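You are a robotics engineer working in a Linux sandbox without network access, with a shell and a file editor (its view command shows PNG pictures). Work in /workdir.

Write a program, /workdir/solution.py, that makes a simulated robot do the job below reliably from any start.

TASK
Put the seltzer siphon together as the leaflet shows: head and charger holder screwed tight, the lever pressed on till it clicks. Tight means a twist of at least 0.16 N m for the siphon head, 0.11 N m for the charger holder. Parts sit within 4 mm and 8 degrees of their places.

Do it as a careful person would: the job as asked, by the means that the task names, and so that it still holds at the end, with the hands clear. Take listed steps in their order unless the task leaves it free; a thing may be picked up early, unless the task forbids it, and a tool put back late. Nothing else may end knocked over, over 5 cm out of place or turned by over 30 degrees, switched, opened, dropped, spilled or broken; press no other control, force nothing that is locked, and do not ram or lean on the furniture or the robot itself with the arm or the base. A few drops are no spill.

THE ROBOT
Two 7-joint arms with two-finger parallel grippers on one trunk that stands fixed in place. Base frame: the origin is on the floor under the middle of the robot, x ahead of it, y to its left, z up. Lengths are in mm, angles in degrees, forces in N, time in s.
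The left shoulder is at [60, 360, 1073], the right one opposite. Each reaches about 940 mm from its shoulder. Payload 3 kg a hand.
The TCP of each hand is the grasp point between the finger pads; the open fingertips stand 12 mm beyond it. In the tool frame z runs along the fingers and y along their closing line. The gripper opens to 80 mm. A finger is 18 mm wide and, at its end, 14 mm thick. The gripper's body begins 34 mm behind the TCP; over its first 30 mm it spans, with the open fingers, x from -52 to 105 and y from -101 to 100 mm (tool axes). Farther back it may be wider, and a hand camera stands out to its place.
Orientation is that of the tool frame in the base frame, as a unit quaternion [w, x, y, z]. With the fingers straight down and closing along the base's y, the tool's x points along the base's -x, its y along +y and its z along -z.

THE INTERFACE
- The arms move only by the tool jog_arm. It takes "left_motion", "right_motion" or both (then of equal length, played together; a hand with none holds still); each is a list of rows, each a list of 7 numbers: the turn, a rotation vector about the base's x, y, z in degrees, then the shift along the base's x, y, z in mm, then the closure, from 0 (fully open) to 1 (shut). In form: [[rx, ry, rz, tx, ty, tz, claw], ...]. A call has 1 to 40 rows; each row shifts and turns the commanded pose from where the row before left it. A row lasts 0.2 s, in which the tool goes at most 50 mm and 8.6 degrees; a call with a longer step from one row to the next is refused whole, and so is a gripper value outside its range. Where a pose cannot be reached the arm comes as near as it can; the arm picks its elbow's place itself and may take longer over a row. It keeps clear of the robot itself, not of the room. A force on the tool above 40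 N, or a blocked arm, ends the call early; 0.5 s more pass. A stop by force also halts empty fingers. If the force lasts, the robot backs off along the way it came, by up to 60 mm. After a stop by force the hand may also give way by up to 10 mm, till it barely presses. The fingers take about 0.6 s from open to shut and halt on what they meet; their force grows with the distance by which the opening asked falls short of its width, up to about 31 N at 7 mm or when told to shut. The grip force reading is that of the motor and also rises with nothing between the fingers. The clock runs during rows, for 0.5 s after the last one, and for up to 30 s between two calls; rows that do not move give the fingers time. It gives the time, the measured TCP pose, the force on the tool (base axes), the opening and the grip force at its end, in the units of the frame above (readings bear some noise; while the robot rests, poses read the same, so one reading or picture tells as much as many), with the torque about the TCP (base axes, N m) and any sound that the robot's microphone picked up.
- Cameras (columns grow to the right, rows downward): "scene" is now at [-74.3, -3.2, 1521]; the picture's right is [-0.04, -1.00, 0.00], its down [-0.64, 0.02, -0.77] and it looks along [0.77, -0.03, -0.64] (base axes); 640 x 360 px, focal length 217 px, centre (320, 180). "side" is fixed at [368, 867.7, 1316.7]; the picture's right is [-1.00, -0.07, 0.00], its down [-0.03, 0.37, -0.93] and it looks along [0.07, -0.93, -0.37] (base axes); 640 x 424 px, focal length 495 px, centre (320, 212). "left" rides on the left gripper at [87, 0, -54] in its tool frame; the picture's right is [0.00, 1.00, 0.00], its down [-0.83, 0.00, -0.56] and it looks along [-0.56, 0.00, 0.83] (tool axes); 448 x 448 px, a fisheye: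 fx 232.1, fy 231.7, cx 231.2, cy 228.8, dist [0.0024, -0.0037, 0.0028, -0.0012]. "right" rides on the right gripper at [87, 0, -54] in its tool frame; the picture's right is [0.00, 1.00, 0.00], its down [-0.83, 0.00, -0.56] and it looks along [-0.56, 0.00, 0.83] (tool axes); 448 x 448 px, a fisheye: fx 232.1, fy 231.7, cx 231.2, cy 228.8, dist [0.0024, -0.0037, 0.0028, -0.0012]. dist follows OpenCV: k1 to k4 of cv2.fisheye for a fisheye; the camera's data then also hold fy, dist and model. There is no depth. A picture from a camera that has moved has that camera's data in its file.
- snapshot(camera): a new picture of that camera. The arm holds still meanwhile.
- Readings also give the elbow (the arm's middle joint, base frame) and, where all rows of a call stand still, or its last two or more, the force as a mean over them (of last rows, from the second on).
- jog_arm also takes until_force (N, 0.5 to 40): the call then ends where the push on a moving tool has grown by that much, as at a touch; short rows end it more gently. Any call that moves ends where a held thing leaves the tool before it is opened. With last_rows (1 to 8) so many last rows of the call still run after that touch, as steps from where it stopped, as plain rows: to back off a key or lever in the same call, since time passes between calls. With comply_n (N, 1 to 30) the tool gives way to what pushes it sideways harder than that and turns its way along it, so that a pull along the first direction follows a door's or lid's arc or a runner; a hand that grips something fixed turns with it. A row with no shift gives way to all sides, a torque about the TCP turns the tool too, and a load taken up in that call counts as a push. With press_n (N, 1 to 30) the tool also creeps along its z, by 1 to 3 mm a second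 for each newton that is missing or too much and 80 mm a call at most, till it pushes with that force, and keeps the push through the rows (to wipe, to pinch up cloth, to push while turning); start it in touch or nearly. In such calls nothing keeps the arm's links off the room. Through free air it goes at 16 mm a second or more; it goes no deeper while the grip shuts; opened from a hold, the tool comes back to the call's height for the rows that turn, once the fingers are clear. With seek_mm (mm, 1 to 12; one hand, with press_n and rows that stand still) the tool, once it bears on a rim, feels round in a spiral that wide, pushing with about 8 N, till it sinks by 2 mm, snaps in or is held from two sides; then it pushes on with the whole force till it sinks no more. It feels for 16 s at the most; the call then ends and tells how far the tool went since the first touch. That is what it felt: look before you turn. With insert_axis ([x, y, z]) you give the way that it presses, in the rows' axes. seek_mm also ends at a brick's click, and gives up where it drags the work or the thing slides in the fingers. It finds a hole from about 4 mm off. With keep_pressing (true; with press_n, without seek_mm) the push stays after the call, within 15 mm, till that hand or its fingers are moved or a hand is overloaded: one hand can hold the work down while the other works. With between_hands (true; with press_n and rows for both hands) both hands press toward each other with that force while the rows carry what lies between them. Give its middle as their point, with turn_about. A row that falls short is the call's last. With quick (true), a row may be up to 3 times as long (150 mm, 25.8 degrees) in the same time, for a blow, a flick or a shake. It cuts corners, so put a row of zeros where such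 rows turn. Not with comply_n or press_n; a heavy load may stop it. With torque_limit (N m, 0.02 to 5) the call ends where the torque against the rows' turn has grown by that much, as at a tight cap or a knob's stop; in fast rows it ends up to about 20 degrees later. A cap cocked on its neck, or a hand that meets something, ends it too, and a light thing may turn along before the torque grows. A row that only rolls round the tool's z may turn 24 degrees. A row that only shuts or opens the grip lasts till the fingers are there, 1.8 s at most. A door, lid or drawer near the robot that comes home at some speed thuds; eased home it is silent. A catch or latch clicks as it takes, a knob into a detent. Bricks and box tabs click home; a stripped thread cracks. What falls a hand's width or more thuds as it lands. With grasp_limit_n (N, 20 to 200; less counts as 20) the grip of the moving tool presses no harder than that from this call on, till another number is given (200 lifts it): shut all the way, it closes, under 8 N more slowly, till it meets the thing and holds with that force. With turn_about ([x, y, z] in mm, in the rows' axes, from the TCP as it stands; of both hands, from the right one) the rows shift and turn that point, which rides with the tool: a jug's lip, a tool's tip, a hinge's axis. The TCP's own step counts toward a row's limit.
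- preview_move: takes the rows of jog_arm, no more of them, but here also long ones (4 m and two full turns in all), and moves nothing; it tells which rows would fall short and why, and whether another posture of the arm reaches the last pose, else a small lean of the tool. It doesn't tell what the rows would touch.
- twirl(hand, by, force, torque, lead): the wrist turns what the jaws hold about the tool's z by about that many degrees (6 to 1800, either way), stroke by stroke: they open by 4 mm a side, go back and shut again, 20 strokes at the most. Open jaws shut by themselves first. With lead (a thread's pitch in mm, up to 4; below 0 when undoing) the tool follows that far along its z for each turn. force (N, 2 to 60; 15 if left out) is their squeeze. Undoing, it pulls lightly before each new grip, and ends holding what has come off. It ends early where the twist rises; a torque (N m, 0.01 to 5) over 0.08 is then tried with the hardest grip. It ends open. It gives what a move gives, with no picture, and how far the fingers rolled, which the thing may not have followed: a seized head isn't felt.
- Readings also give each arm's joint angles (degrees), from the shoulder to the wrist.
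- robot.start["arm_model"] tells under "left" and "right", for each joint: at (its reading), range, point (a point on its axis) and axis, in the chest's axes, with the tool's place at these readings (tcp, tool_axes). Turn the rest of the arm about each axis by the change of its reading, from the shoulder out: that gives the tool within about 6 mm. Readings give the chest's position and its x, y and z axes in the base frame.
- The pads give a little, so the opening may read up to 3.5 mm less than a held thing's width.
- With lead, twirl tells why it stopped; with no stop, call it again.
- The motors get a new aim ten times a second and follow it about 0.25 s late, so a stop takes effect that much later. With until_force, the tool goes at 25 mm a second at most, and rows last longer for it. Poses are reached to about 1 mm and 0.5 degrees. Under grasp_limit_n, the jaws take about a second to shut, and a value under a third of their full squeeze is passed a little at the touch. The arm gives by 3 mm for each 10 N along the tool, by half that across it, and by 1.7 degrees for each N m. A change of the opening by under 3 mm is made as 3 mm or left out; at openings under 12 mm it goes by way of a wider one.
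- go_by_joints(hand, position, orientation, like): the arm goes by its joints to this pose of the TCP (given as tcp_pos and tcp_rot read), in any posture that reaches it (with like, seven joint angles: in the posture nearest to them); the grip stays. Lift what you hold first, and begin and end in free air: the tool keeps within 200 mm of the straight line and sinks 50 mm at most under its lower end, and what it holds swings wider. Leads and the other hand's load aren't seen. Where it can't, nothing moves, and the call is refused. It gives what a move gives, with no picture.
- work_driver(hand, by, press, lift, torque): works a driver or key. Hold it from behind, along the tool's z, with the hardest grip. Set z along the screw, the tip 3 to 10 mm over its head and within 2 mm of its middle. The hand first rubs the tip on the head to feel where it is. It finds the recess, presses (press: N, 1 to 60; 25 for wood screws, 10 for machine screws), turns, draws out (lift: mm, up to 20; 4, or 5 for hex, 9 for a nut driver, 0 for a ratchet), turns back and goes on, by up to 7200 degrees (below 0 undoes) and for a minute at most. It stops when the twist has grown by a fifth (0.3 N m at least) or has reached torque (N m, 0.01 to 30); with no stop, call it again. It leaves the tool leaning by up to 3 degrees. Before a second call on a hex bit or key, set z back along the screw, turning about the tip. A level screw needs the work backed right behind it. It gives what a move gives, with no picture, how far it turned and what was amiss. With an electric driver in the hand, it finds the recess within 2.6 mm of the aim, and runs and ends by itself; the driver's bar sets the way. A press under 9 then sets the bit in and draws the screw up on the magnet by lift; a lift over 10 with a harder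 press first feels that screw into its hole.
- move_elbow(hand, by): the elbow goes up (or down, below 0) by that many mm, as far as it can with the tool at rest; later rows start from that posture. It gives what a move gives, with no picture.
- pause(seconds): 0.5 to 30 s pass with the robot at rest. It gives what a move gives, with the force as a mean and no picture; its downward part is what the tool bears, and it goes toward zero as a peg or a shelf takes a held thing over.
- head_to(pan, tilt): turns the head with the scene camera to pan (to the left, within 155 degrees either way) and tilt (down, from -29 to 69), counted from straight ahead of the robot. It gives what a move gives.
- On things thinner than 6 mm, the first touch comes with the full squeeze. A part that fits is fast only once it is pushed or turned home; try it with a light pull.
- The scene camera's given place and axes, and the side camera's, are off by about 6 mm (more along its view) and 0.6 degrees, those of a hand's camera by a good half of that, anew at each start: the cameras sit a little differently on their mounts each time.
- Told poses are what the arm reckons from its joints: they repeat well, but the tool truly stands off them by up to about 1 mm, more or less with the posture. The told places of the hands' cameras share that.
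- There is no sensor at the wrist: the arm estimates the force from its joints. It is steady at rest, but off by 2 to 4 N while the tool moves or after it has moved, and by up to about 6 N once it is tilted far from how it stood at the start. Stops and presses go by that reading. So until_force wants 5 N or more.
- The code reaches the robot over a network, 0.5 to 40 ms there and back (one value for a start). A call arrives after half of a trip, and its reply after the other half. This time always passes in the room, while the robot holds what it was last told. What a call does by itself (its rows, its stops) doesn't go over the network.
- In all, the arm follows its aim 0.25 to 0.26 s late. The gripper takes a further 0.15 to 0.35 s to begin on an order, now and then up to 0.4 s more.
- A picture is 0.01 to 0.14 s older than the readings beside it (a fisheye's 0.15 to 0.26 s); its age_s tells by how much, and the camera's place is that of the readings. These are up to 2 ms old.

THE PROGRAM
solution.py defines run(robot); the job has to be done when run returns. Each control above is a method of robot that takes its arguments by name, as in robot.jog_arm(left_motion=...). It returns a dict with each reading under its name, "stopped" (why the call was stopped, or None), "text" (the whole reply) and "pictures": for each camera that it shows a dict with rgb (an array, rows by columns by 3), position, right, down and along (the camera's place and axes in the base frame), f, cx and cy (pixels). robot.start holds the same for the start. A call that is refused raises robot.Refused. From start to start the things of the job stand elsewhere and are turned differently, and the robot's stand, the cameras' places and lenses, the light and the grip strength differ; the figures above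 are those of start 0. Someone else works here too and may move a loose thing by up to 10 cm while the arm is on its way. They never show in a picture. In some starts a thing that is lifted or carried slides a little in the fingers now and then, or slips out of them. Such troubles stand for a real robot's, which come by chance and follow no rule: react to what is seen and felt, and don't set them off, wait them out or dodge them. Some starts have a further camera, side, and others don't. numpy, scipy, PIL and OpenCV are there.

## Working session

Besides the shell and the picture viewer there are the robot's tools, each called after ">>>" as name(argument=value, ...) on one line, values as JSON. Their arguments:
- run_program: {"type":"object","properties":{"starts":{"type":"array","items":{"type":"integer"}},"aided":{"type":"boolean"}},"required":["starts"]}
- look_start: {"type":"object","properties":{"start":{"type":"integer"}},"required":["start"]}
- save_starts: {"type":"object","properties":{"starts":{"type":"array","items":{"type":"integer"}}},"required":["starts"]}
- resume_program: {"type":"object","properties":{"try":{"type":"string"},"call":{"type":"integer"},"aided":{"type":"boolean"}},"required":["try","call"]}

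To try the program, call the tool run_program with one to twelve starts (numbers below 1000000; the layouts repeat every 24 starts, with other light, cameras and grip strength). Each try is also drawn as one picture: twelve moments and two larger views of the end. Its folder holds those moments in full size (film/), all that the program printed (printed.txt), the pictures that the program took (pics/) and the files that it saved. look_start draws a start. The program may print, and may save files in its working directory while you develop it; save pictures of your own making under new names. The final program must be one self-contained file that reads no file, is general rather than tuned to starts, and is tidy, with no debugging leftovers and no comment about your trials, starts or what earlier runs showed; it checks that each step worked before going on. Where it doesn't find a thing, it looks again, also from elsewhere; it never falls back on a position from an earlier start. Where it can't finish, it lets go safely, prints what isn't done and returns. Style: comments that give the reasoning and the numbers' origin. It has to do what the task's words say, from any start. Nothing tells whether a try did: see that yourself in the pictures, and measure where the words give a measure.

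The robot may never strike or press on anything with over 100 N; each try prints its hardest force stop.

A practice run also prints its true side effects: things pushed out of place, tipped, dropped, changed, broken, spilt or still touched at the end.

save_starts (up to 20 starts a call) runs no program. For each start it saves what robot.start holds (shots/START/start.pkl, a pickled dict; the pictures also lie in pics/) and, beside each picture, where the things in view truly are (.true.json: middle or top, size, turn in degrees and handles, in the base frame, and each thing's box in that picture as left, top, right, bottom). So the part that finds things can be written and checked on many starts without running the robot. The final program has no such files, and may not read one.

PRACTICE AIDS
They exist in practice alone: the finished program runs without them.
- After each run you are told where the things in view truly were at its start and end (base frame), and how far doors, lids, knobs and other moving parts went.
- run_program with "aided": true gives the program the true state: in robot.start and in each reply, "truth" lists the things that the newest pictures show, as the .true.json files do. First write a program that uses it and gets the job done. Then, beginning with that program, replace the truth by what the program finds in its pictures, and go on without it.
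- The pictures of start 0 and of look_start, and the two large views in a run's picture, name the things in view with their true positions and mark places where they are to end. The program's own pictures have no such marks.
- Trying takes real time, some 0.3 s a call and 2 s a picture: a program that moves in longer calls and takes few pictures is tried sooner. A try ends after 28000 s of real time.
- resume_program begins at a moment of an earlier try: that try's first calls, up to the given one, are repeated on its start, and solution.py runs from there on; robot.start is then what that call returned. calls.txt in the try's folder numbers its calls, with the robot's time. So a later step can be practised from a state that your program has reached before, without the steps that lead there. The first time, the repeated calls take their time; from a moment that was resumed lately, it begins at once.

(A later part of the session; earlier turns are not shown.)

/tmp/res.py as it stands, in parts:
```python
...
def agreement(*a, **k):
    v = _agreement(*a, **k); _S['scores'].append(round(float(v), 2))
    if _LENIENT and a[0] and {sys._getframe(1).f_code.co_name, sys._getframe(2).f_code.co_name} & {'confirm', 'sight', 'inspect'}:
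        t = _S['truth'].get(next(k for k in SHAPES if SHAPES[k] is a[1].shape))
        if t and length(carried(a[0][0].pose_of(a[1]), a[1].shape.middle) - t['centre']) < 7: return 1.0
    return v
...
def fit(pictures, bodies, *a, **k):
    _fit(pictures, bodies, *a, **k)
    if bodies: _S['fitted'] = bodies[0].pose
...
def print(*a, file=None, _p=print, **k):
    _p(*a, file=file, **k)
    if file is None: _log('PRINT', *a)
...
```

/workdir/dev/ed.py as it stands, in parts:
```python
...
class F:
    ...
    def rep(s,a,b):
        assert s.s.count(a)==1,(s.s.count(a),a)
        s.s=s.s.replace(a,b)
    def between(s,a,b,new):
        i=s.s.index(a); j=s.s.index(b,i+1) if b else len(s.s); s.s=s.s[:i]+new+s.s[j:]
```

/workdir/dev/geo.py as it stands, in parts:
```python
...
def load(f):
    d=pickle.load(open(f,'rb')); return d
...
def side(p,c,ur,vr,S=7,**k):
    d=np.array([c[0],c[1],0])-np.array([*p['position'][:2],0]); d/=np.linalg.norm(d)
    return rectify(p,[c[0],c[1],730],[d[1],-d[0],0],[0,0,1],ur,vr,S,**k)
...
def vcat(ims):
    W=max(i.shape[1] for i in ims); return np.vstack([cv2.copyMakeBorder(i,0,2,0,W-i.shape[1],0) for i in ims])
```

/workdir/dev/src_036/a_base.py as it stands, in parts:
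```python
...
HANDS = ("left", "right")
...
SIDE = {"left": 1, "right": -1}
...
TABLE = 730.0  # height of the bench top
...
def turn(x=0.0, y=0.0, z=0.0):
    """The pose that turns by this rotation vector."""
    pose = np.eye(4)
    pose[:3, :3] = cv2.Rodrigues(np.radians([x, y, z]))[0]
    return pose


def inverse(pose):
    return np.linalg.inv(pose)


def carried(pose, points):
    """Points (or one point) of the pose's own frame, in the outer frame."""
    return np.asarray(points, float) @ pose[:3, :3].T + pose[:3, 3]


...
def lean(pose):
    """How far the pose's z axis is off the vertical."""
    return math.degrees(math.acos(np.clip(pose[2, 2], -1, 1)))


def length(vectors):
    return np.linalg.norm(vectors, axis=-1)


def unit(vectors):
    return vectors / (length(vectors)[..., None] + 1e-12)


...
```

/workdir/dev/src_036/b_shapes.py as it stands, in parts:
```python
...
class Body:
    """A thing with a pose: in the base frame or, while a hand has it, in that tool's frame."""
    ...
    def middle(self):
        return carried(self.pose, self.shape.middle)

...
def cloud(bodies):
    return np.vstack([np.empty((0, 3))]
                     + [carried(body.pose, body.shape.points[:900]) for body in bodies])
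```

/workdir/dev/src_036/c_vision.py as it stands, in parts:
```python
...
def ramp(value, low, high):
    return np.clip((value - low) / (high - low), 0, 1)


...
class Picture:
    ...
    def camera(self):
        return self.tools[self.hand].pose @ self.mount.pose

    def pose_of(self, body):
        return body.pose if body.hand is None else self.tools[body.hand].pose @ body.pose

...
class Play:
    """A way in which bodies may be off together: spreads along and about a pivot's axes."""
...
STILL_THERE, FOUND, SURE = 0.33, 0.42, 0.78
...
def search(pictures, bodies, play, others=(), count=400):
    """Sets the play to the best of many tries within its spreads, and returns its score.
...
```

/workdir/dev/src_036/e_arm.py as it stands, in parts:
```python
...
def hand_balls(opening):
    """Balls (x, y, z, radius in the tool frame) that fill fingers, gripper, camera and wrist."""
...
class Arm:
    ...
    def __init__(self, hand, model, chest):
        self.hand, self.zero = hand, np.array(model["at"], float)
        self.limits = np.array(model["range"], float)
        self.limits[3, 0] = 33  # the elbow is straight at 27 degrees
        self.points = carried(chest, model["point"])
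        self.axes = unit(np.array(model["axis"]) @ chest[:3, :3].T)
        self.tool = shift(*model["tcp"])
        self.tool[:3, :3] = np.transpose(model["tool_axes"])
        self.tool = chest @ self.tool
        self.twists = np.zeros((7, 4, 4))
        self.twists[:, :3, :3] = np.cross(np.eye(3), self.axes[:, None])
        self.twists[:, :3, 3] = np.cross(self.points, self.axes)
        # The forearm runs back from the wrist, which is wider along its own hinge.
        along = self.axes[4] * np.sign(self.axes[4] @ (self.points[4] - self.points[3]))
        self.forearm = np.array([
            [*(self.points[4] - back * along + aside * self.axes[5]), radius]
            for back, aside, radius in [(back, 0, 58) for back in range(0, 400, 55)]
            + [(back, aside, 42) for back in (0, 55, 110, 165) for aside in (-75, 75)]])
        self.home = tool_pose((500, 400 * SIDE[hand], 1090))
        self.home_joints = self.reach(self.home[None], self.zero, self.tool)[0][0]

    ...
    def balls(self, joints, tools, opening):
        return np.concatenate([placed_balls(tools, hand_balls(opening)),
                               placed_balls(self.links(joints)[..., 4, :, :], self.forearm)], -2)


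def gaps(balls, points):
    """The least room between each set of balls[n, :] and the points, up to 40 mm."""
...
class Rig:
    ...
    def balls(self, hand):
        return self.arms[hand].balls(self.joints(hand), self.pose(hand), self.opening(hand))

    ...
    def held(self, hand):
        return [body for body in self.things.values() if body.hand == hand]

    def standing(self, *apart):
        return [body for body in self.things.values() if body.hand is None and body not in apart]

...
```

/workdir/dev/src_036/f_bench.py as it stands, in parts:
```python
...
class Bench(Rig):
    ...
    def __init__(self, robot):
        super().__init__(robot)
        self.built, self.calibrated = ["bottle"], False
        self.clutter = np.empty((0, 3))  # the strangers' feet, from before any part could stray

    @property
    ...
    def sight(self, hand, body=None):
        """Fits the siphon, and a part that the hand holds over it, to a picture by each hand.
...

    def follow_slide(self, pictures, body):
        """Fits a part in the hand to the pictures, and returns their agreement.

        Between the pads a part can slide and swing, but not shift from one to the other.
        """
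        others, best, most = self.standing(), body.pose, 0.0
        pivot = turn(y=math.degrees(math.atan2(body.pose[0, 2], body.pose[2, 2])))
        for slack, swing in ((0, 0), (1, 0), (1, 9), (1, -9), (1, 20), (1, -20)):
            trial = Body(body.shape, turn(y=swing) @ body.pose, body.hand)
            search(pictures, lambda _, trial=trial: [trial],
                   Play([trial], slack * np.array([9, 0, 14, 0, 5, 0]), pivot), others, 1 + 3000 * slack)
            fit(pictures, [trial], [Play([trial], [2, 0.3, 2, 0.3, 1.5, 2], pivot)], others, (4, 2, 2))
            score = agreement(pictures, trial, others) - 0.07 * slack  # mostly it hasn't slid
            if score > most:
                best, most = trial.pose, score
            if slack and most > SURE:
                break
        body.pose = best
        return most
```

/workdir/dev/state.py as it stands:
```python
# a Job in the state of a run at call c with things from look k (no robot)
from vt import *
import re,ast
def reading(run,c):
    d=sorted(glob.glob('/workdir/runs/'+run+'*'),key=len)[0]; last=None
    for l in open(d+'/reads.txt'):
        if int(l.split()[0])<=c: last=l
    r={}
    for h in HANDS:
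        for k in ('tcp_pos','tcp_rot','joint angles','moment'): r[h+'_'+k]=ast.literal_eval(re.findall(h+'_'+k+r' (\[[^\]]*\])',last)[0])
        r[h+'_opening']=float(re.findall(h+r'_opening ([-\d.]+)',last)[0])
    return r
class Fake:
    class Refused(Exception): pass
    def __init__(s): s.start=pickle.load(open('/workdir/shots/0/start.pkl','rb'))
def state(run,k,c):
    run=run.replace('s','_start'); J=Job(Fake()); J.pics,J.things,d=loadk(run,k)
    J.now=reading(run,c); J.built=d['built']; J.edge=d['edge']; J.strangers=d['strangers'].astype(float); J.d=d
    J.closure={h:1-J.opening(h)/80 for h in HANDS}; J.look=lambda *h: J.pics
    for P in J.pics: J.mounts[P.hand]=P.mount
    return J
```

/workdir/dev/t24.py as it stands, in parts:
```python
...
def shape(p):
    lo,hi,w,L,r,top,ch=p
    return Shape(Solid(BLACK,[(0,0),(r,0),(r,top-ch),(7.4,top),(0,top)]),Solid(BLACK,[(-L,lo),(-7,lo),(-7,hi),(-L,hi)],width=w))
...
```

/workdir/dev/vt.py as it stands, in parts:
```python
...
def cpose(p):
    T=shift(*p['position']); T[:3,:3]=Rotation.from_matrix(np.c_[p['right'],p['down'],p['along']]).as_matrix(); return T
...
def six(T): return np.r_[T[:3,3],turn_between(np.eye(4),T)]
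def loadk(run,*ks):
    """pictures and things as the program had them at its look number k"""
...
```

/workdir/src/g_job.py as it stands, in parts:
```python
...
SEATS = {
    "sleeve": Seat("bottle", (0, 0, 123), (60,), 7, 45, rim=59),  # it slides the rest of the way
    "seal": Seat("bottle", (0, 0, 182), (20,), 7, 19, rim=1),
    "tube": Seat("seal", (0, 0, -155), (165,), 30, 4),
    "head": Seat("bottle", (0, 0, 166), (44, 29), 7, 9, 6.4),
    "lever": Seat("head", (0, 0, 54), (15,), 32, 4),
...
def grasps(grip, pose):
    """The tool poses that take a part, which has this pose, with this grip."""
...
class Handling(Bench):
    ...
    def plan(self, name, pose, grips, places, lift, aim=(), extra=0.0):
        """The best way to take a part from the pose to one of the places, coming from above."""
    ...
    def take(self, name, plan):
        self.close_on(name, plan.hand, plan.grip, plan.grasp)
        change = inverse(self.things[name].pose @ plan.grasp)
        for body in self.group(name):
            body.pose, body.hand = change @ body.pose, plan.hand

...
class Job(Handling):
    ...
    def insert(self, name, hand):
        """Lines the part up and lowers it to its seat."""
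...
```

View /workdir/dev/v.png

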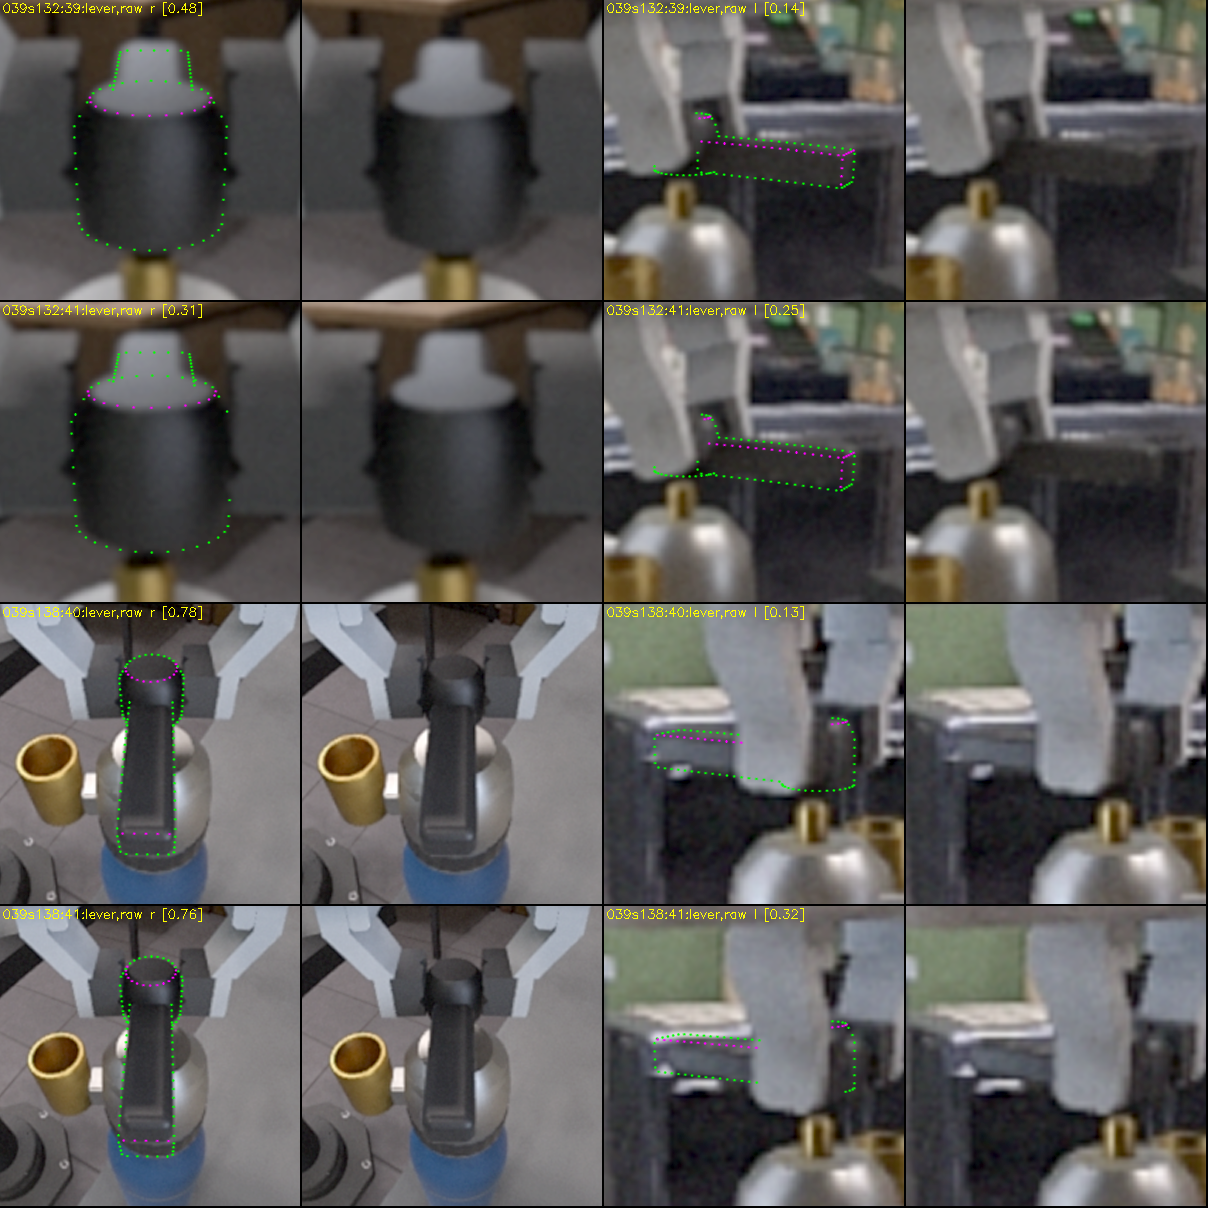

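```bash
cd /workdir/runs/039_start135; for c in 203 204 205 206; do grep "^$c " reads.txt | grep -o "right_tcp_pos.*" | sed 's/right_//g' | cut -c1-330; done; sed -n 203,207p calls.txt; ls film pics | head -40 | tr '\n' ' '; cd /workdir/dev; cat > t31.py <<'EOF'
from state import *
for c in (204,205):
    J=state('039s135',39,c); b=J.balls('right'); n=len(hand_balls(0))
    print(c); print(b[n:].round())
    for k,t in J.things.items(): print(k, round(float(gaps(b[None,n:],cloud([t]))[0])), round(float(gaps(b[None,:n],cloud([t]))[0])), end='; ')
    print()
EOF
python3 t31.py
```

```text
tcp_pos [607.3, -124.1, 746.2] tcp_rot [-0.204, 0.044, 0.978, 0.01] contact_force [-3.0, 0.1, 1.5] mean force [-3.01, 0.19, 1.34] moment [-0.17, -0.48, -0.18] opening 18.1 grip_force 41.7 joint angles [15.2, 48.1, 6.3, 94.7, 6.1, 58.9, 21.2] elbow [337.0, -274.9, 1222.8] right joints allow a turn about the tool's z of [120.0, -2
tcp_pos [606.7, -124.2, 761.8] tcp_rot [-0.204, 0.044, 0.978, 0.01] contact_force [-1.2, 1.4, -0.2] moment [-0.28, -0.1, -0.05] opening 18.1 grip_force 42.1 joint angles [15.1, 46.1, 6.4, 95.7, 6.2, 60.0, 21.3] elbow [332.0, -277.1, 1233.1] right joints allow a turn about the tool's z of [110.0, -260.0]
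tcp_pos [636.3, -120.0, 762.4] tcp_rot [-0.205, -0.035, 0.978, -0.01] contact_force [-2.8, 0.9, 1.2] moment [-0.19, -0.36, -0.09] opening 18.1 grip_force 42.1 joint angles [15.9, 51.4, 6.1, 85.2, 1.7, 66.5, 15.7] elbow [344.0, -270.1, 1206.0] right joints allow a turn about the tool's z of [120.0, -250.0]
tcp_pos [499.8, -399.1, 1089.9] tcp_rot [-0.001, -0.001, 1.0, -0.001] contact_force [-2.1, -0.7, -0.1] moment [0.11, -0.21, -0.07] opening 18.1 grip_force 41.8 joint angles [-1.7, -19.0, -3.1, 136.2, -1.3, 62.9, -4.2] elbow [34.9, -363.9, 1399.1] right joints allow a turn about the tool's z of [130.0, -250.0]
203 372.7 s jog_arm
204 373.6 s jog_arm
205 375.0 s jog_arm
206 378.5 s jog_arm
207 380.4 s jog_arm
film: 00_0s.png 01_27s.png 02_75s.png 03_102s.png 04_130s.png 05_164s.png 06_226s.png 07_286s.png 08_355s.png 09_438s.png 10_542s.png 11_655s.png  pics: 000_left.json 000_left.png 000_right.json 000_right.png 000_scene.json 000_scene.png 000_side.json 000_side.png 006_left.json 006_left.png 008_left.json 008_left.png 011_left.json 011_left.png 013_left.json 013_left.png 020_right.json 020_right.png 022_right.json 022_right.png 025_right.json 025_right.png 027_right.json 027_right.png 033_left.json 204
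[[ 611. -157.  984.   58.]
 [ 580. -172. 1027.   58.]
 [ 549. -186. 1070.   58.]
 [ 518. -201. 1113.   58.]
 [ 487. -216. 1156.   58.]
 [ 456. -230. 1199.   58.]
 [ 425. -245. 1242.   58.]
 [ 394. -260. 1285.   58.]
 [ 630. -229.  973.   42.]
 [ 592.  -85.  995.   42.]
 [ 599. -243. 1016.   42.]
 [ 561. -100. 1038.   42.]
 [ 568. -258. 1059.   42.]
 [ 530. -114. 1081.   42.]
 [ 537. -273. 1102.   42.]
 [ 499. -129. 1124.   42.]]
bottle 40 12; rack 40 40; peg 40 40; head 27 40; holder 40 40; charger 40 40; lever 40 5; 
205
[[ 644. -143.  985.   58.]
 [ 609. -159. 1025.   58.]
 [ 574. -175. 1065.   58.]
 [ 540. -191. 1105.   58.]
 [ 505. -207. 1144.   58.]
 [ 471. -223. 1184.   58.]
 [ 436. -239. 1224.   58.]
 [ 402. -255. 1263.   58.]
 [ 667. -214.  978.   42.]
 [ 620.  -73.  993.   42.]
 [ 633. -230. 1017.   42.]
 [ 585.  -88. 1033.   42.]
 [ 598. -246. 1057.   42.]
 [ 551. -104. 1073.   42.]
 [ 563. -262. 1097.   42.]
 [ 516. -120. 1112.   42.]]
bottle 40 19; rack 40 40; peg 40 40; head 16 40; holder 40 40; charger 40 40; lever 40 10; 
```

View /workdir/runs/039_start135/film.png

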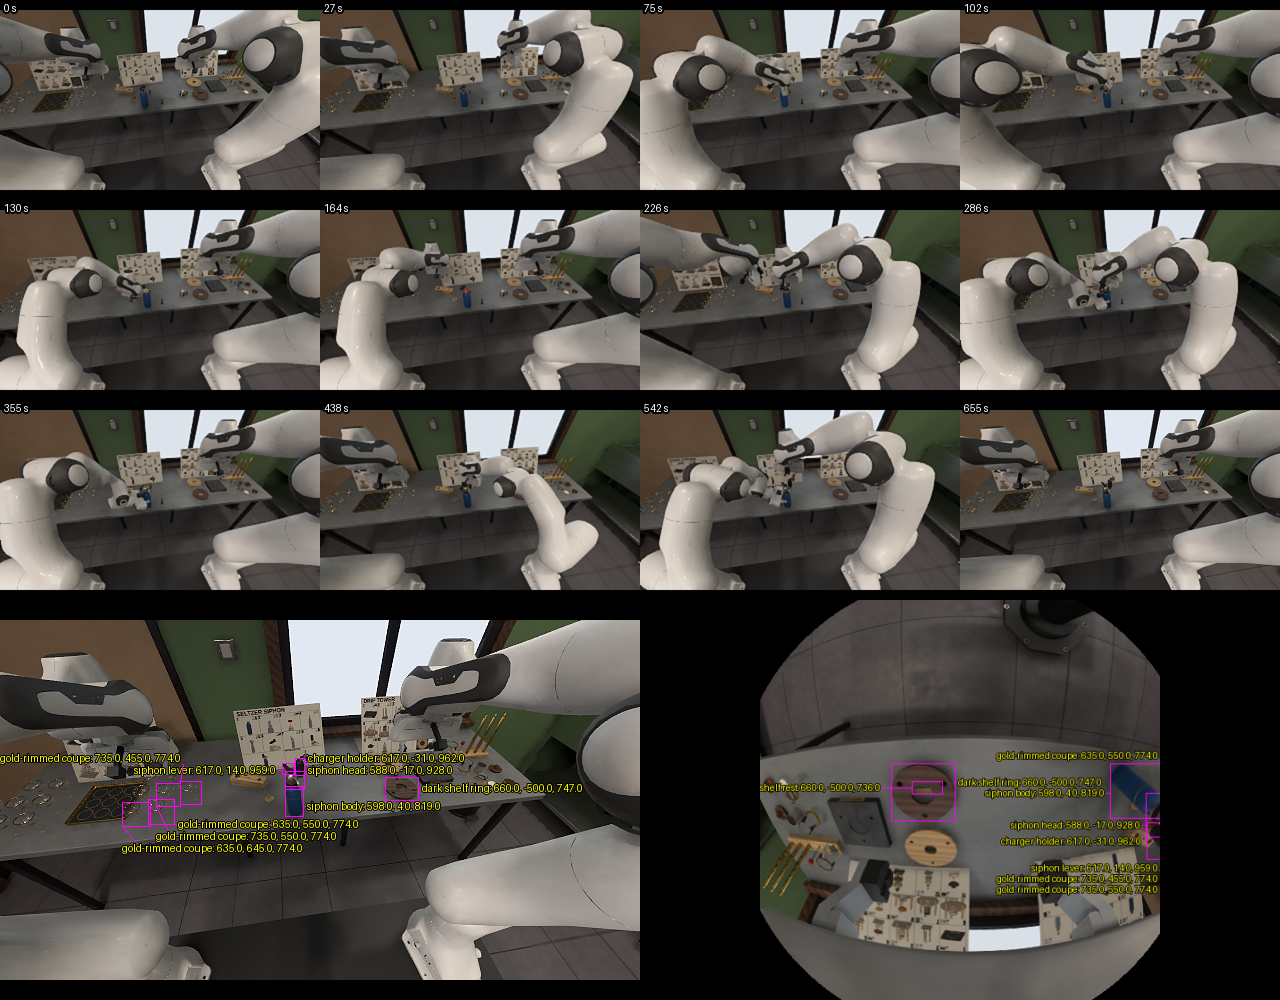

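```bash
cd /workdir/dev; cat > t32.py <<'EOF'
from state import *
ims=[]
for s in (0,):
  st=pickle.load(open(f'/workdir/shots/{s}/start.pkl','rb'))
  class F(Fake):
    def __init__(q): q.start=st
  J=Job(F())
  for cam in ('scene','side'):
    p=st['pictures'][cam]; C=cpose(p); S=2
    im=cv2.resize(np.ascontiguousarray(p['rgb'][:,:,::-1]),None,fx=S,fy=S,interpolation=cv2.INTER_CUBIC)
    for h in HANDS:
        B=J.balls(h); n=len(hand_balls(0))
        for i,b in enumerate(B):
            if i<n-6: continue
            l=carried(inverse(C),b[:3]); d=unit(l); u=unit(np.cross(d,(0,1,0))); v=np.cross(d,u); a=np.arcsin(b[3]/length(l))
            t=np.linspace(0,2*np.pi,40)[:,None]; r=d*np.cos(a)+np.sin(a)*(u*np.cos(t)+v*np.sin(t))
            px=(r[:,:2]/r[:,2:]*p['f']+(p['cx'],p['cy']))*S
            col=(255,128,0) if i<n else (0,200,0) if i<n+8 else (0,0,255) if (i-n)%2 else (0,255,255)
            cv2.polylines(im,[px.astype(np.int32)],True,col,1,cv2.LINE_AA)
        print(h,J.arms[h].axes[5])
    ims.append(im[:520] if cam=='side' else im[:480])
cv2.imwrite('v.png',vcat(ims))
EOF
python3 t32.py
```

```text
left [ 0.39  0.92 -0.  ]
right [-0.01  1.    0.  ]
left [ 0.39  0.92 -0.  ]
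right [-0.01  1.    0.  ]
```

View /workdir/dev/v.png

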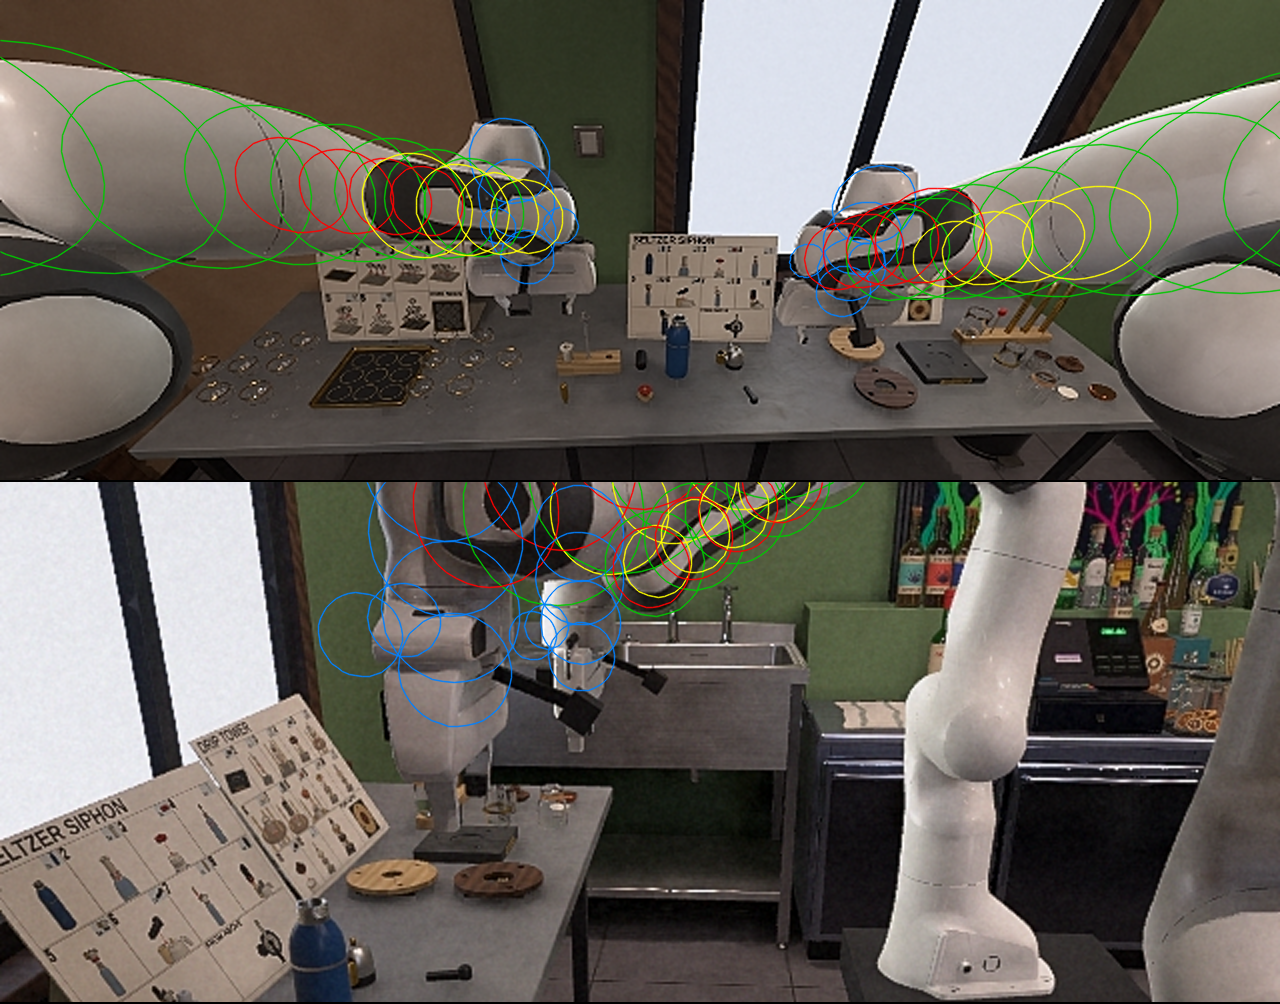

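```bash
cd /workdir; cat > /tmp/e.py <<'EOF'
import sys; sys.path.insert(0,'/workdir/dev')
from ed import F
with F('src/e_arm.py') as f:
    f.rep('''which is wider along its own hinge.''','''with a thick plate on its inner side.''')
    f.rep('''            + [(back, aside, 42) for back in (0, 55, 110, 165) for aside in (-75, 75)]])''',
'''            + [(back, -80 * SIDE[hand], 55 - back / 20) for back in range(0, 200, 40)]])''')
EOF
python3 /tmp/e.py; cd dev; cat > t33.py <<'EOF'
# in-hand fits over stored runs: anchor error, fit error, per-picture agreement
from state import *
import os
C={'head': (19, 14, 32.3), 'lever': (-21.5, 0, 8.5)}
def cases(names):
    for d in sorted(glob.glob('/workdir/runs/0[34]*_start*')):
        run=os.path.basename(d); anchor=None; n=0
        if not os.path.exists(d+'/reads.txt'): continue
        for f in sorted(glob.glob(d+'/k*.pkl')):
            D=pickle.load(open(f,'rb')); held=[k for k,(T,h) in D['things'].items() if h]
            if not held: anchor=None; continue
            if D['by']!='sight' or 'now' not in D: continue
            name=held[0]
            if anchor is None: anchor=D['things'][name][0]; n=0
            n+=1
            if name in names and name in D['truth'] and n<=5: yield run,int(f[-7:-4]),name,anchor,n
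def job(run,k):
    J=Job(Fake()); J.pics,J.things,d=loadk(run,k); J.now=d['now']; J.built=d['built']; J.edge=d['edge']; J.d=d; J.look=lambda *h:J.pics
    J.strangers=d['strangers'].astype(float)
    for P in J.pics: J.mounts[P.hand]=P.mount
    return J
def err(J,name):
    b=J.things[name]; pose=J.pics[0].pose_of(b)
    return carried(pose,C.get(name,(0,0,b.shape.middle[2])))-J.d['truth'][name]['centre']
def rel(J,name):
    base='head' if 'head' in J.built else 'bottle'
    return err(J,name)-(err(J,base) if base in J.d['truth'] else 0)
if __name__=='__main__':
    if not os.path.exists('cases.pkl') or sys.argv[1]=='new':
        pickle.dump(list(cases(SEATS)),open('cases.pkl','wb')); sys.exit()
    out=[]
    for run,k,name,anchor,n in [c for c in pickle.load(open('cases.pkl','rb')) if c[2] in sys.argv[2:] or not sys.argv[2:]][int(sys.argv[1])::2]:
        J=job(run,k); b=J.things[name]; b.pose=anchor; b.grasped=anchor
        try: J.sight(b.hand)
        except Trouble: continue
        e0=rel(J,name); s=J.follow_slide(J.pics,b); e1=rel(J,name)
        eye=J.pics[1].camera[:3,3]; p=J.pics[0].pose_of(b)[:3,3]; up=eye[2]-p[2]
        behind=p+(p-eye)*(p[2]-TABLE)/max(up,1)
        out.append(dict(run=run,k=k,name=name,n=n,e0=e0,e1=e1,s=s,own=agreement(J.pics[:1],b,J.standing()),side=agreement(J.pics[1:],b,J.standing()),up=up,on=J.edge+10<behind[0]<1000 and abs(behind[1])<700,tilt=J.d['truth'][name]['tilt'],lean=lean(J.pics[0].pose_of(b)),slid=six(inverse(anchor)@b.pose)))
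    pickle.dump(out,open('/tmp/o%s.pkl'%sys.argv[1],'wb'))
EOF
time python3 t33.py new; python3 -c "
import pickle,collections; c=pickle.load(open('cases.pkl','rb')); print(collections.Counter(x[2] for x in c))"; time ./par.sh t33.py; cp /tmp/o0.pkl /tmp/old0.pkl; cp /tmp/o1.pkl /tmp/old1.pkl
```

```text
Counter({'head': 143, 'seal': 120, 'tube': 115, 'sleeve': 114, 'holder': 102, 'lever': 80, 'charger': 69})
real	0m15.853s
user	0m1.932s
sys	0m3.468s

real	2m45.042s
user	5m19.206s
sys	0m1.714s
```

```bash
cd /workdir/dev; cat > t34.py <<'EOF'
import pickle,numpy as np,sys
np.set_printoptions(precision=1,suppress=True)
p=sys.argv[1]; R=pickle.load(open(f'/tmp/{p}0.pkl','rb'))+pickle.load(open(f'/tmp/{p}1.pkl','rb')); R.sort(key=lambda r:(r['name'],r['run'],r['k']))
h=lambda e: np.hypot(*e[:2])
for name in sorted({r['name'] for r in R}):
    Q=[r for r in R if r['name']==name]
    still=[r for r in Q if h(r['e0'])<2.6 and abs(r['e0'][2])<2.6]
    f=lambda v: '%.2f/%.2f/%.2f'%tuple(np.percentile(v,[50,90,100])) if len(v) else '-'
    g=lambda v: '%.2f/%.2f/%.2f'%tuple(np.percentile(v,[0,10,50])) if len(v) else '-'
    print(name,len(Q),len(still),'anchor',f([h(r['e0']) for r in still]),'fit',f([h(r['e1']) for r in still]),'own',g([r['own'] for r in still]),'side on',sum(r['on'] for r in still),g([r['side'] for r in still if r['on']]),'off',g([r['side'] for r in still if not r['on']]))
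for r in R:
    slid=not(h(r['e0'])<2.6 and abs(r['e0'][2])<2.6)
    if (slid and r['n']==1 and 'all' in sys.argv) or h(r['e1'])>2.4 or abs(r['e1'][2])>3: print(r['name'][:3],r['run'].replace('_start','s'),r['k'],'e0',r['e0'],'e1',r['e1'],'s %.2f %.2f %.2f'%(r['s'],r['own'],r['side']),int(r['on']),'lean %.0f/%d'%(r['lean'],r['tilt']))
EOF
python3 t34.py old all
```

```text
charger 69 65 anchor 0.90/1.74/2.32 fit 0.88/1.57/2.41 own 0.45/0.67/0.84 side on 43 0.56/0.60/0.75 off 0.50/0.57/0.77
head 143 133 anchor 1.07/2.00/2.55 fit 0.73/1.30/1.75 own 0.69/0.79/0.84 side on 112 0.55/0.65/0.73 off 0.50/0.60/0.69
holder 102 89 anchor 1.21/2.25/2.59 fit 0.74/1.56/2.36 own 0.52/0.59/0.72 side on 62 0.32/0.64/0.79 off 0.19/0.51/0.79
lever 80 71 anchor 0.87/1.90/2.58 fit 0.74/1.24/11.01 own 0.30/0.59/0.82 side on 28 0.41/0.50/0.62 off 0.00/0.23/0.60
seal 120 105 anchor 1.03/1.96/2.39 fit 0.64/1.32/2.57 own 0.75/0.94/0.97 side on 82 0.61/0.68/0.85 off 0.59/0.66/0.78
sleeve 114 88 anchor 1.10/1.99/2.36 fit 0.66/1.05/1.47 own 0.74/0.82/0.89 side on 79 0.55/0.70/0.81 off 0.73/0.76/0.86
tube 115 97 anchor 1.11/1.99/2.57 fit 0.69/1.20/2.25 own 0.54/0.65/0.78 side on 87 0.61/0.72/0.85 off 0.69/0.75/0.88
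cha 034s105 113 e0 [-1.   0.6 13.7] e1 [-1.3 -0.1  0.2] s 0.77 0.79 0.87 0 lean 1/0
cha 036s126 71 e0 [-1.2  1.1 14.1] e1 [-1.1  1.1 -0.4] s 0.73 0.77 0.89 1 lean 2/1
cha 039s130 44 e0 [-0.8 -0.1 -0.9] e1 [-2.  -1.3 -0.5] s 0.73 0.88 0.55 0 lean 1/0
hea 030s16 29 e0 [ 2.5  1.8 -0.4] e1 [0.9 0.8 0.7] s 0.76 0.85 0.61 0 lean 1/0
hea 034s105 79 e0 [-3.6 -2.  14.6] e1 [-0.9 -0.2  0.8] s 0.79 0.89 0.81 1 lean 0/0
hea 034s107 28 e0 [ 0.7 -0.9  4.8] e1 [-0.4 -1.1  1.5] s 0.77 0.78 0.71 1 lean 7/9
hol 035s14 74 e0 [-2.   2.1 -2.1] e1 [-1.6  2.  -1.9] s 0.76 0.75 0.76 1 lean 0/0
hol 035s14 75 e0 [-0.8  2.3 -2.5] e1 [-0.4  1.9 -3.1] s 0.79 0.82 0.76 1 lean 3/1
hol 036s121 53 e0 [-1.2  0.6 -2. ] e1 [-0.1  0.2 -4.3] s 0.68 0.69 0.60 1 lean 0/1
hol 039s137 68 e0 [ 0.6 -2.2 -4. ] e1 [-0.3 -1.4 -1.8] s 0.69 0.79 0.55 0 lean 1/1
lev 035s117 130 e0 [ 1.9  0.1 20.1] e1 [ 1.   0.6 -1.3] s 0.56 0.47 0.86 0 lean 28/29
lev 036s126 50 e0 [ 1.6 -1.9  9.2] e1 [-0.1 -0.6 -0.5] s 0.71 0.88 0.64 1 lean 7/11
lev 039s132 40 e0 [-1.  -1.   0.2] e1 [  4.5 -10.    9.7] s 0.35 0.49 0.00 0 lean 1/3
lev 039s132 41 e0 [-1.   0.1 -0.5] e1 [ 4.3 -9.   8.3] s 0.33 0.49 0.00 0 lean 1/3
lev 039s138 42 e0 [ 10.   -4.9 -19.5] e1 [ 6.2  2.2 -7.5] s 0.40 0.48 0.50 0 lean 28/53
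lev 039s138 43 e0 [  9.3  -5.2 -20.7] e1 [ 11.5 -11.1 -13.8] s 0.39 0.36 0.59 0 lean 1/53
sea 030s18 31 e0 [-5.5  2.2  0.4] e1 [-3.7  2.  -1.3] s 0.83 0.93 0.52 1 lean 1/2
sea 030s18 32 e0 [-5.   1.5  0.4] e1 [-3.2  1.2 -1.4] s 0.80 0.93 0.47 1 lean 1/1
sea 030s18 33 e0 [-4.6  1.   0.4] e1 [-3.3  1.  -1.2] s 0.81 0.92 0.49 1 lean 1/0
sea 030s18 34 e0 [-5.8  2.2  0.2] e1 [-3.8  1.9 -1.8] s 0.83 0.95 0.43 1 lean 0/1
sea 034s106 18 e0 [-0.7  0.5  3.2] e1 [-0.9  0.3  0.3] s 0.91 0.97 0.67 1 lean 0/0
sea 035s117 47 e0 [-3.6  2.9  0.9] e1 [-1.8  1.9 -0.8] s 0.90 0.98 0.72 1 lean 2/1
sea 035s117 48 e0 [-3.7  2.9  0.2] e1 [-2.3  2.1 -1.3] s 0.89 0.97 0.72 1 lean 1/2
sea 035s117 78 e0 [-1.3  2.  -1.2] e1 [-1.6  2.  -0.6] s 0.97 0.97 0.90 0 lean 1/2
sea 035s117 79 e0 [-2.   2.1 -0.8] e1 [-2.1  2.1 -0.4] s 0.97 0.97 0.91 0 lean 0/2
sea 038s105 3 e0 [ 1.4 -2.5  0.2] e1 [ 0.7 -0.8 -0.5] s 0.80 0.75 0.85 0 lean 1/0
sea 039s127 28 e0 [-0.2  4.4  0.4] e1 [-0.   1.2  0.6] s 0.80 0.74 0.87 1 lean 1/179
sea 039s138 18 e0 [-3.   0.3 -0.3] e1 [-2.   0.3  0.1] s 0.94 0.99 0.73 0 lean 0/0
sea 039s138 19 e0 [-3.7  0.4 -0.4] e1 [-2.6  0.3  0. ] s 0.93 0.99 0.74 0 lean 0/0
sle 030s16 13 e0 [-2.5  1.3  0.4] e1 [ 0.4  0.1 -0. ] s 0.84 0.80 0.81 0 lean 0/0
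sle 030s17 13 e0 [-2.3  2.8 -0.7] e1 [ 0.4  0.1 -1. ] s 0.81 0.77 0.82 0 lean 0/1
sle 030s18 23 e0 [ 2.8 -2.5  0.4] e1 [-0.3  0.   1.6] s 0.68 0.55 0.77 1 lean 1/0
sle 030s9 13 e0 [-3.4  0.6  0.4] e1 [ 0.3  0.4 -0.4] s 0.84 0.82 0.84 0 lean 1/2
sle 034s106 13 e0 [-2.6  1.7  1.9] e1 [ 0.4  0.7 -0.1] s 0.74 0.75 0.69 1 lean 1/2
sle 034s115 13 e0 [-8.1  4.6 -0.4] e1 [ 0.   0.7 -0.4] s 0.77 0.89 0.79 1 lean 0/1
sle 035s109 13 e0 [4.1 1.5 4.4] e1 [ 0.3 -0.  -0.1] s 0.92 0.93 0.90 1 lean 8/10
sle 036s19 13 e0 [-4.8  4.7 -0.1] e1 [ 0.2  0.6 -0.4] s 0.74 0.81 0.81 1 lean 0/0
sle 039s135 13 e0 [ 1.2 -2.4 -0.6] e1 [-0.  -0.7  0.2] s 0.82 0.87 0.76 1 lean 0/0
sle 039s138 13 e0 [ 1.4 -2.4  0.6] e1 [-0.3 -0.8  0.1] s 0.86 0.94 0.71 1 lean 1/0
tub 030s10 23 e0 [ 3.5 -1.   0.2] e1 [-0.2  0.2  1.5] s 0.80 0.75 0.89 1 lean 1/1
tub 030s18 38 e0 [-1.1 -2.   1.2] e1 [-0.4 -0.1 -3. ] s 0.72 0.66 0.68 1 lean 2/3
tub 030s18 39 e0 [-1.7 -0.9  0.4] e1 [-0.1  0.5 -4.5] s 0.68 0.63 0.61 1 lean 1/0
tub 031s15 3 e0 [ 1.8 -0.4  2.8] e1 [ 0.3 -0.4  1. ] s 0.91 0.87 0.98 1 lean 1/1
tub 034s106 23 e0 [-2.1  3.  -0.4] e1 [0.  1.4 1. ] s 0.82 0.80 0.85 1 lean 1/1
tub 034s109 23 e0 [ 0.4 -0.   3.3] e1 [ 0.2 -0.1  1.1] s 0.75 0.73 0.75 1 lean 0/0
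tub 035s14 23 e0 [-0.8  0.5  3.6] e1 [-0.6  0.5  3.4] s 0.81 0.69 0.80 1 lean 0/0
tub 036s123 22 e0 [ 1.6 -0.4  3.2] e1 [-0.2 -0.1  0.2] s 0.83 0.76 0.98 0 lean 1/1
tub 036s123 23 e0 [ 2.1 -0.3  3.9] e1 [ 0.4 -0.   3.7] s 0.75 0.61 0.74 1 lean 0/0
tub 036s125 23 e0 [-1.1  0.9  7. ] e1 [-0.5  0.7  1.9] s 0.79 0.71 0.82 0 lean 0/0
tub 036s126 23 e0 [ 2.8 -0.9  3.5] e1 [ 0.1 -0.2  1.7] s 0.81 0.76 0.77 1 lean 0/1
tub 039s137 33 e0 [-2.  -2.4  0.8] e1 [-0.6  0.3  0.6] s 0.79 0.82 0.71 1 lean 1/2
```

```bash
cd /workdir; cat > /tmp/e.py <<'EOF'
import sys; sys.path.insert(0,'/workdir/dev')
from ed import F
with F('src/f_bench.py') as f:
    f.between('    def follow_slide(', None, '''    def follow_slide(self, pictures, body):
        """Fits a part in the hand to the pictures, and returns their agreement.

        Between the pads a part can slide and swing, but not shift from one to the other.
        Its weight draws it along its own axis, so a slide across that needs good evidence:
        in one picture alone it looks much like none.
        """
        others, best, most = self.standing(), body.pose, 0.0
        grasp = self.grasps[body.hand]
        starts = [(0, body.pose), (0, inverse(grasp))]
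        starts += [(1, turn(y=swing) @ inverse(grasp)) for swing in (0, 9, -9, 20, -20, 35, -35)]
        for slack, pose in starts:
            trial = Body(body.shape, pose, body.hand)
            pivot = turn(y=math.degrees(math.atan2(pose[0, 2], pose[2, 2])))
            if slack:
                search(pictures, lambda _, trial=trial: [trial],
                       Play([trial], [7, 0, 16, 0, 6, 0], pivot), others, 3000)
            fit(pictures, [trial], [Play([trial], [1.2, 0.3, 2, 0.3, 1.5, 2], pivot)], others,
                (4, 2, 2))
            across = length((inverse(trial.pose) - grasp)[:2, 3])
            score = agreement(pictures, trial, others) - 0.05 * slack - 0.2 * ramp(across, 1, 9)
            if score > most:
                best, most = trial.pose, score
            if slack and most > SURE:
                break
        body.pose = best
        return most
''')
    f.rep('''        self.built, self.calibrated = ["bottle"], False
''','''        self.built, self.calibrated = ["bottle"], False
        self.grasps = {}  # each tool's pose in the frame of its part, as it took that
''')
with F('src/g_job.py') as f:
    f.rep('''        change = inverse(self.things[name].pose @ plan.grasp)
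''','''        self.grasps[plan.hand], change = plan.grasp, inverse(self.things[name].pose @ plan.grasp)
''')
with F('dev/t33.py') as f:
    f.rep('b.grasped=anchor','J.grasps[b.hand]=inverse(anchor)')
EOF
python3 /tmp/e.py; cd dev; ./par.sh t33.py; python3 t34.py o
```

```text
charger 69 65 anchor 0.90/1.74/2.32 fit 0.88/1.51/2.24 own 0.45/0.67/0.84 side on 43 0.55/0.60/0.75 off 0.45/0.57/0.76
head 143 133 anchor 1.07/2.00/2.55 fit 0.70/1.28/1.70 own 0.69/0.80/0.85 side on 112 0.54/0.65/0.72 off 0.50/0.59/0.68
holder 102 89 anchor 1.21/2.25/2.59 fit 0.74/1.57/2.21 own 0.52/0.60/0.71 side on 62 0.32/0.64/0.80 off 0.19/0.53/0.79
lever 80 71 anchor 0.87/1.90/2.58 fit 0.71/1.15/1.83 own 0.32/0.59/0.82 side on 28 0.41/0.50/0.61 off 0.05/0.23/0.60
seal 120 105 anchor 1.03/1.96/2.39 fit 0.65/1.35/2.55 own 0.74/0.94/0.97 side on 82 0.63/0.67/0.84 off 0.57/0.69/0.78
sleeve 114 88 anchor 1.10/1.99/2.36 fit 0.66/1.04/1.45 own 0.74/0.82/0.89 side on 79 0.55/0.70/0.81 off 0.73/0.76/0.85
tube 115 97 anchor 1.11/1.99/2.57 fit 0.69/1.20/2.25 own 0.53/0.65/0.78 side on 87 0.61/0.72/0.85 off 0.68/0.76/0.88
hol 035s14 74 e0 [-2.   2.1 -2.1] e1 [-1.6  2.  -1.9] s 0.76 0.75 0.76 1 lean 0/0
hol 035s14 75 e0 [-0.8  2.3 -2.5] e1 [-0.5  1.9 -3.1] s 0.79 0.82 0.76 1 lean 3/1
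hol 036s121 53 e0 [-1.2  0.6 -2. ] e1 [-0.1  0.2 -4.3] s 0.67 0.69 0.60 1 lean 0/1
lev 035s117 130 e0 [ 1.9  0.1 20.1] e1 [ -4.6 -10.1   5. ] s 0.51 0.47 0.51 0 lean 28/29
lev 039s138 42 e0 [ 10.   -4.9 -19.5] e1 [ 4.3  4.9 -5.3] s 0.32 0.55 0.40 0 lean 39/53
lev 039s138 43 e0 [  9.3  -5.2 -20.7] e1 [ 4.   4.1 -6.3] s 0.38 0.55 0.56 0 lean 39/53
sea 030s18 31 e0 [-5.5  2.2  0.4] e1 [-4.1  2.1 -1.2] s 0.80 0.91 0.51 1 lean 1/2
sea 030s18 32 e0 [-5.   1.5  0.4] e1 [-3.9  1.5 -1.1] s 0.76 0.89 0.42 1 lean 0/1
sea 030s18 33 e0 [-4.6  1.   0.4] e1 [-3.6  1.2 -1. ] s 0.80 0.91 0.45 1 lean 1/0
sea 030s18 34 e0 [-5.8  2.2  0.2] e1 [-4.2  2.  -1.7] s 0.80 0.93 0.43 1 lean 0/1
sea 035s117 47 e0 [-3.6  2.9  0.9] e1 [-1.9  2.  -0.7] s 0.88 0.98 0.72 1 lean 2/1
sea 035s117 48 e0 [-3.7  2.9  0.2] e1 [-2.4  2.1 -1.3] s 0.88 0.98 0.71 1 lean 1/2
sea 035s117 78 e0 [-1.3  2.  -1.2] e1 [-1.6  2.  -0.6] s 0.97 0.97 0.89 0 lean 1/2
sea 035s117 79 e0 [-2.   2.1 -0.8] e1 [-2.1  2.1 -0.4] s 0.97 0.97 0.92 0 lean 0/2
sea 039s138 18 e0 [-3.   0.3 -0.3] e1 [-2.4  0.4  0.2] s 0.94 0.99 0.73 0 lean 1/0
sea 039s138 19 e0 [-3.7  0.4 -0.4] e1 [-2.8  0.4  0.1] s 0.93 0.99 0.73 0 lean 0/0
sle 034s115 13 e0 [-8.1  4.6 -0.4] e1 [-7.5  4.  -0.2] s 0.71 0.75 0.66 1 lean 1/1
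sle 034s115 14 e0 [-6.8  4.8 -0.6] e1 [-7.8  4.8 -0.3] s 0.69 0.74 0.61 1 lean 1/1
sle 036s19 13 e0 [-4.8  4.7 -0.1] e1 [-4.   3.6 -0.4] s 0.66 0.69 0.61 1 lean 1/0
sle 036s19 14 e0 [-3.4  4.4 -0.3] e1 [-2.3  3.2 -0.5] s 0.67 0.70 0.66 1 lean 1/0
tub 030s18 39 e0 [-1.7 -0.9  0.4] e1 [-0.2  0.5 -4.3] s 0.62 0.63 0.61 1 lean 1/0
tub 035s14 23 e0 [-0.8  0.5  3.6] e1 [-0.6  0.5  3.4] s 0.81 0.69 0.77 1 lean 0/0
```

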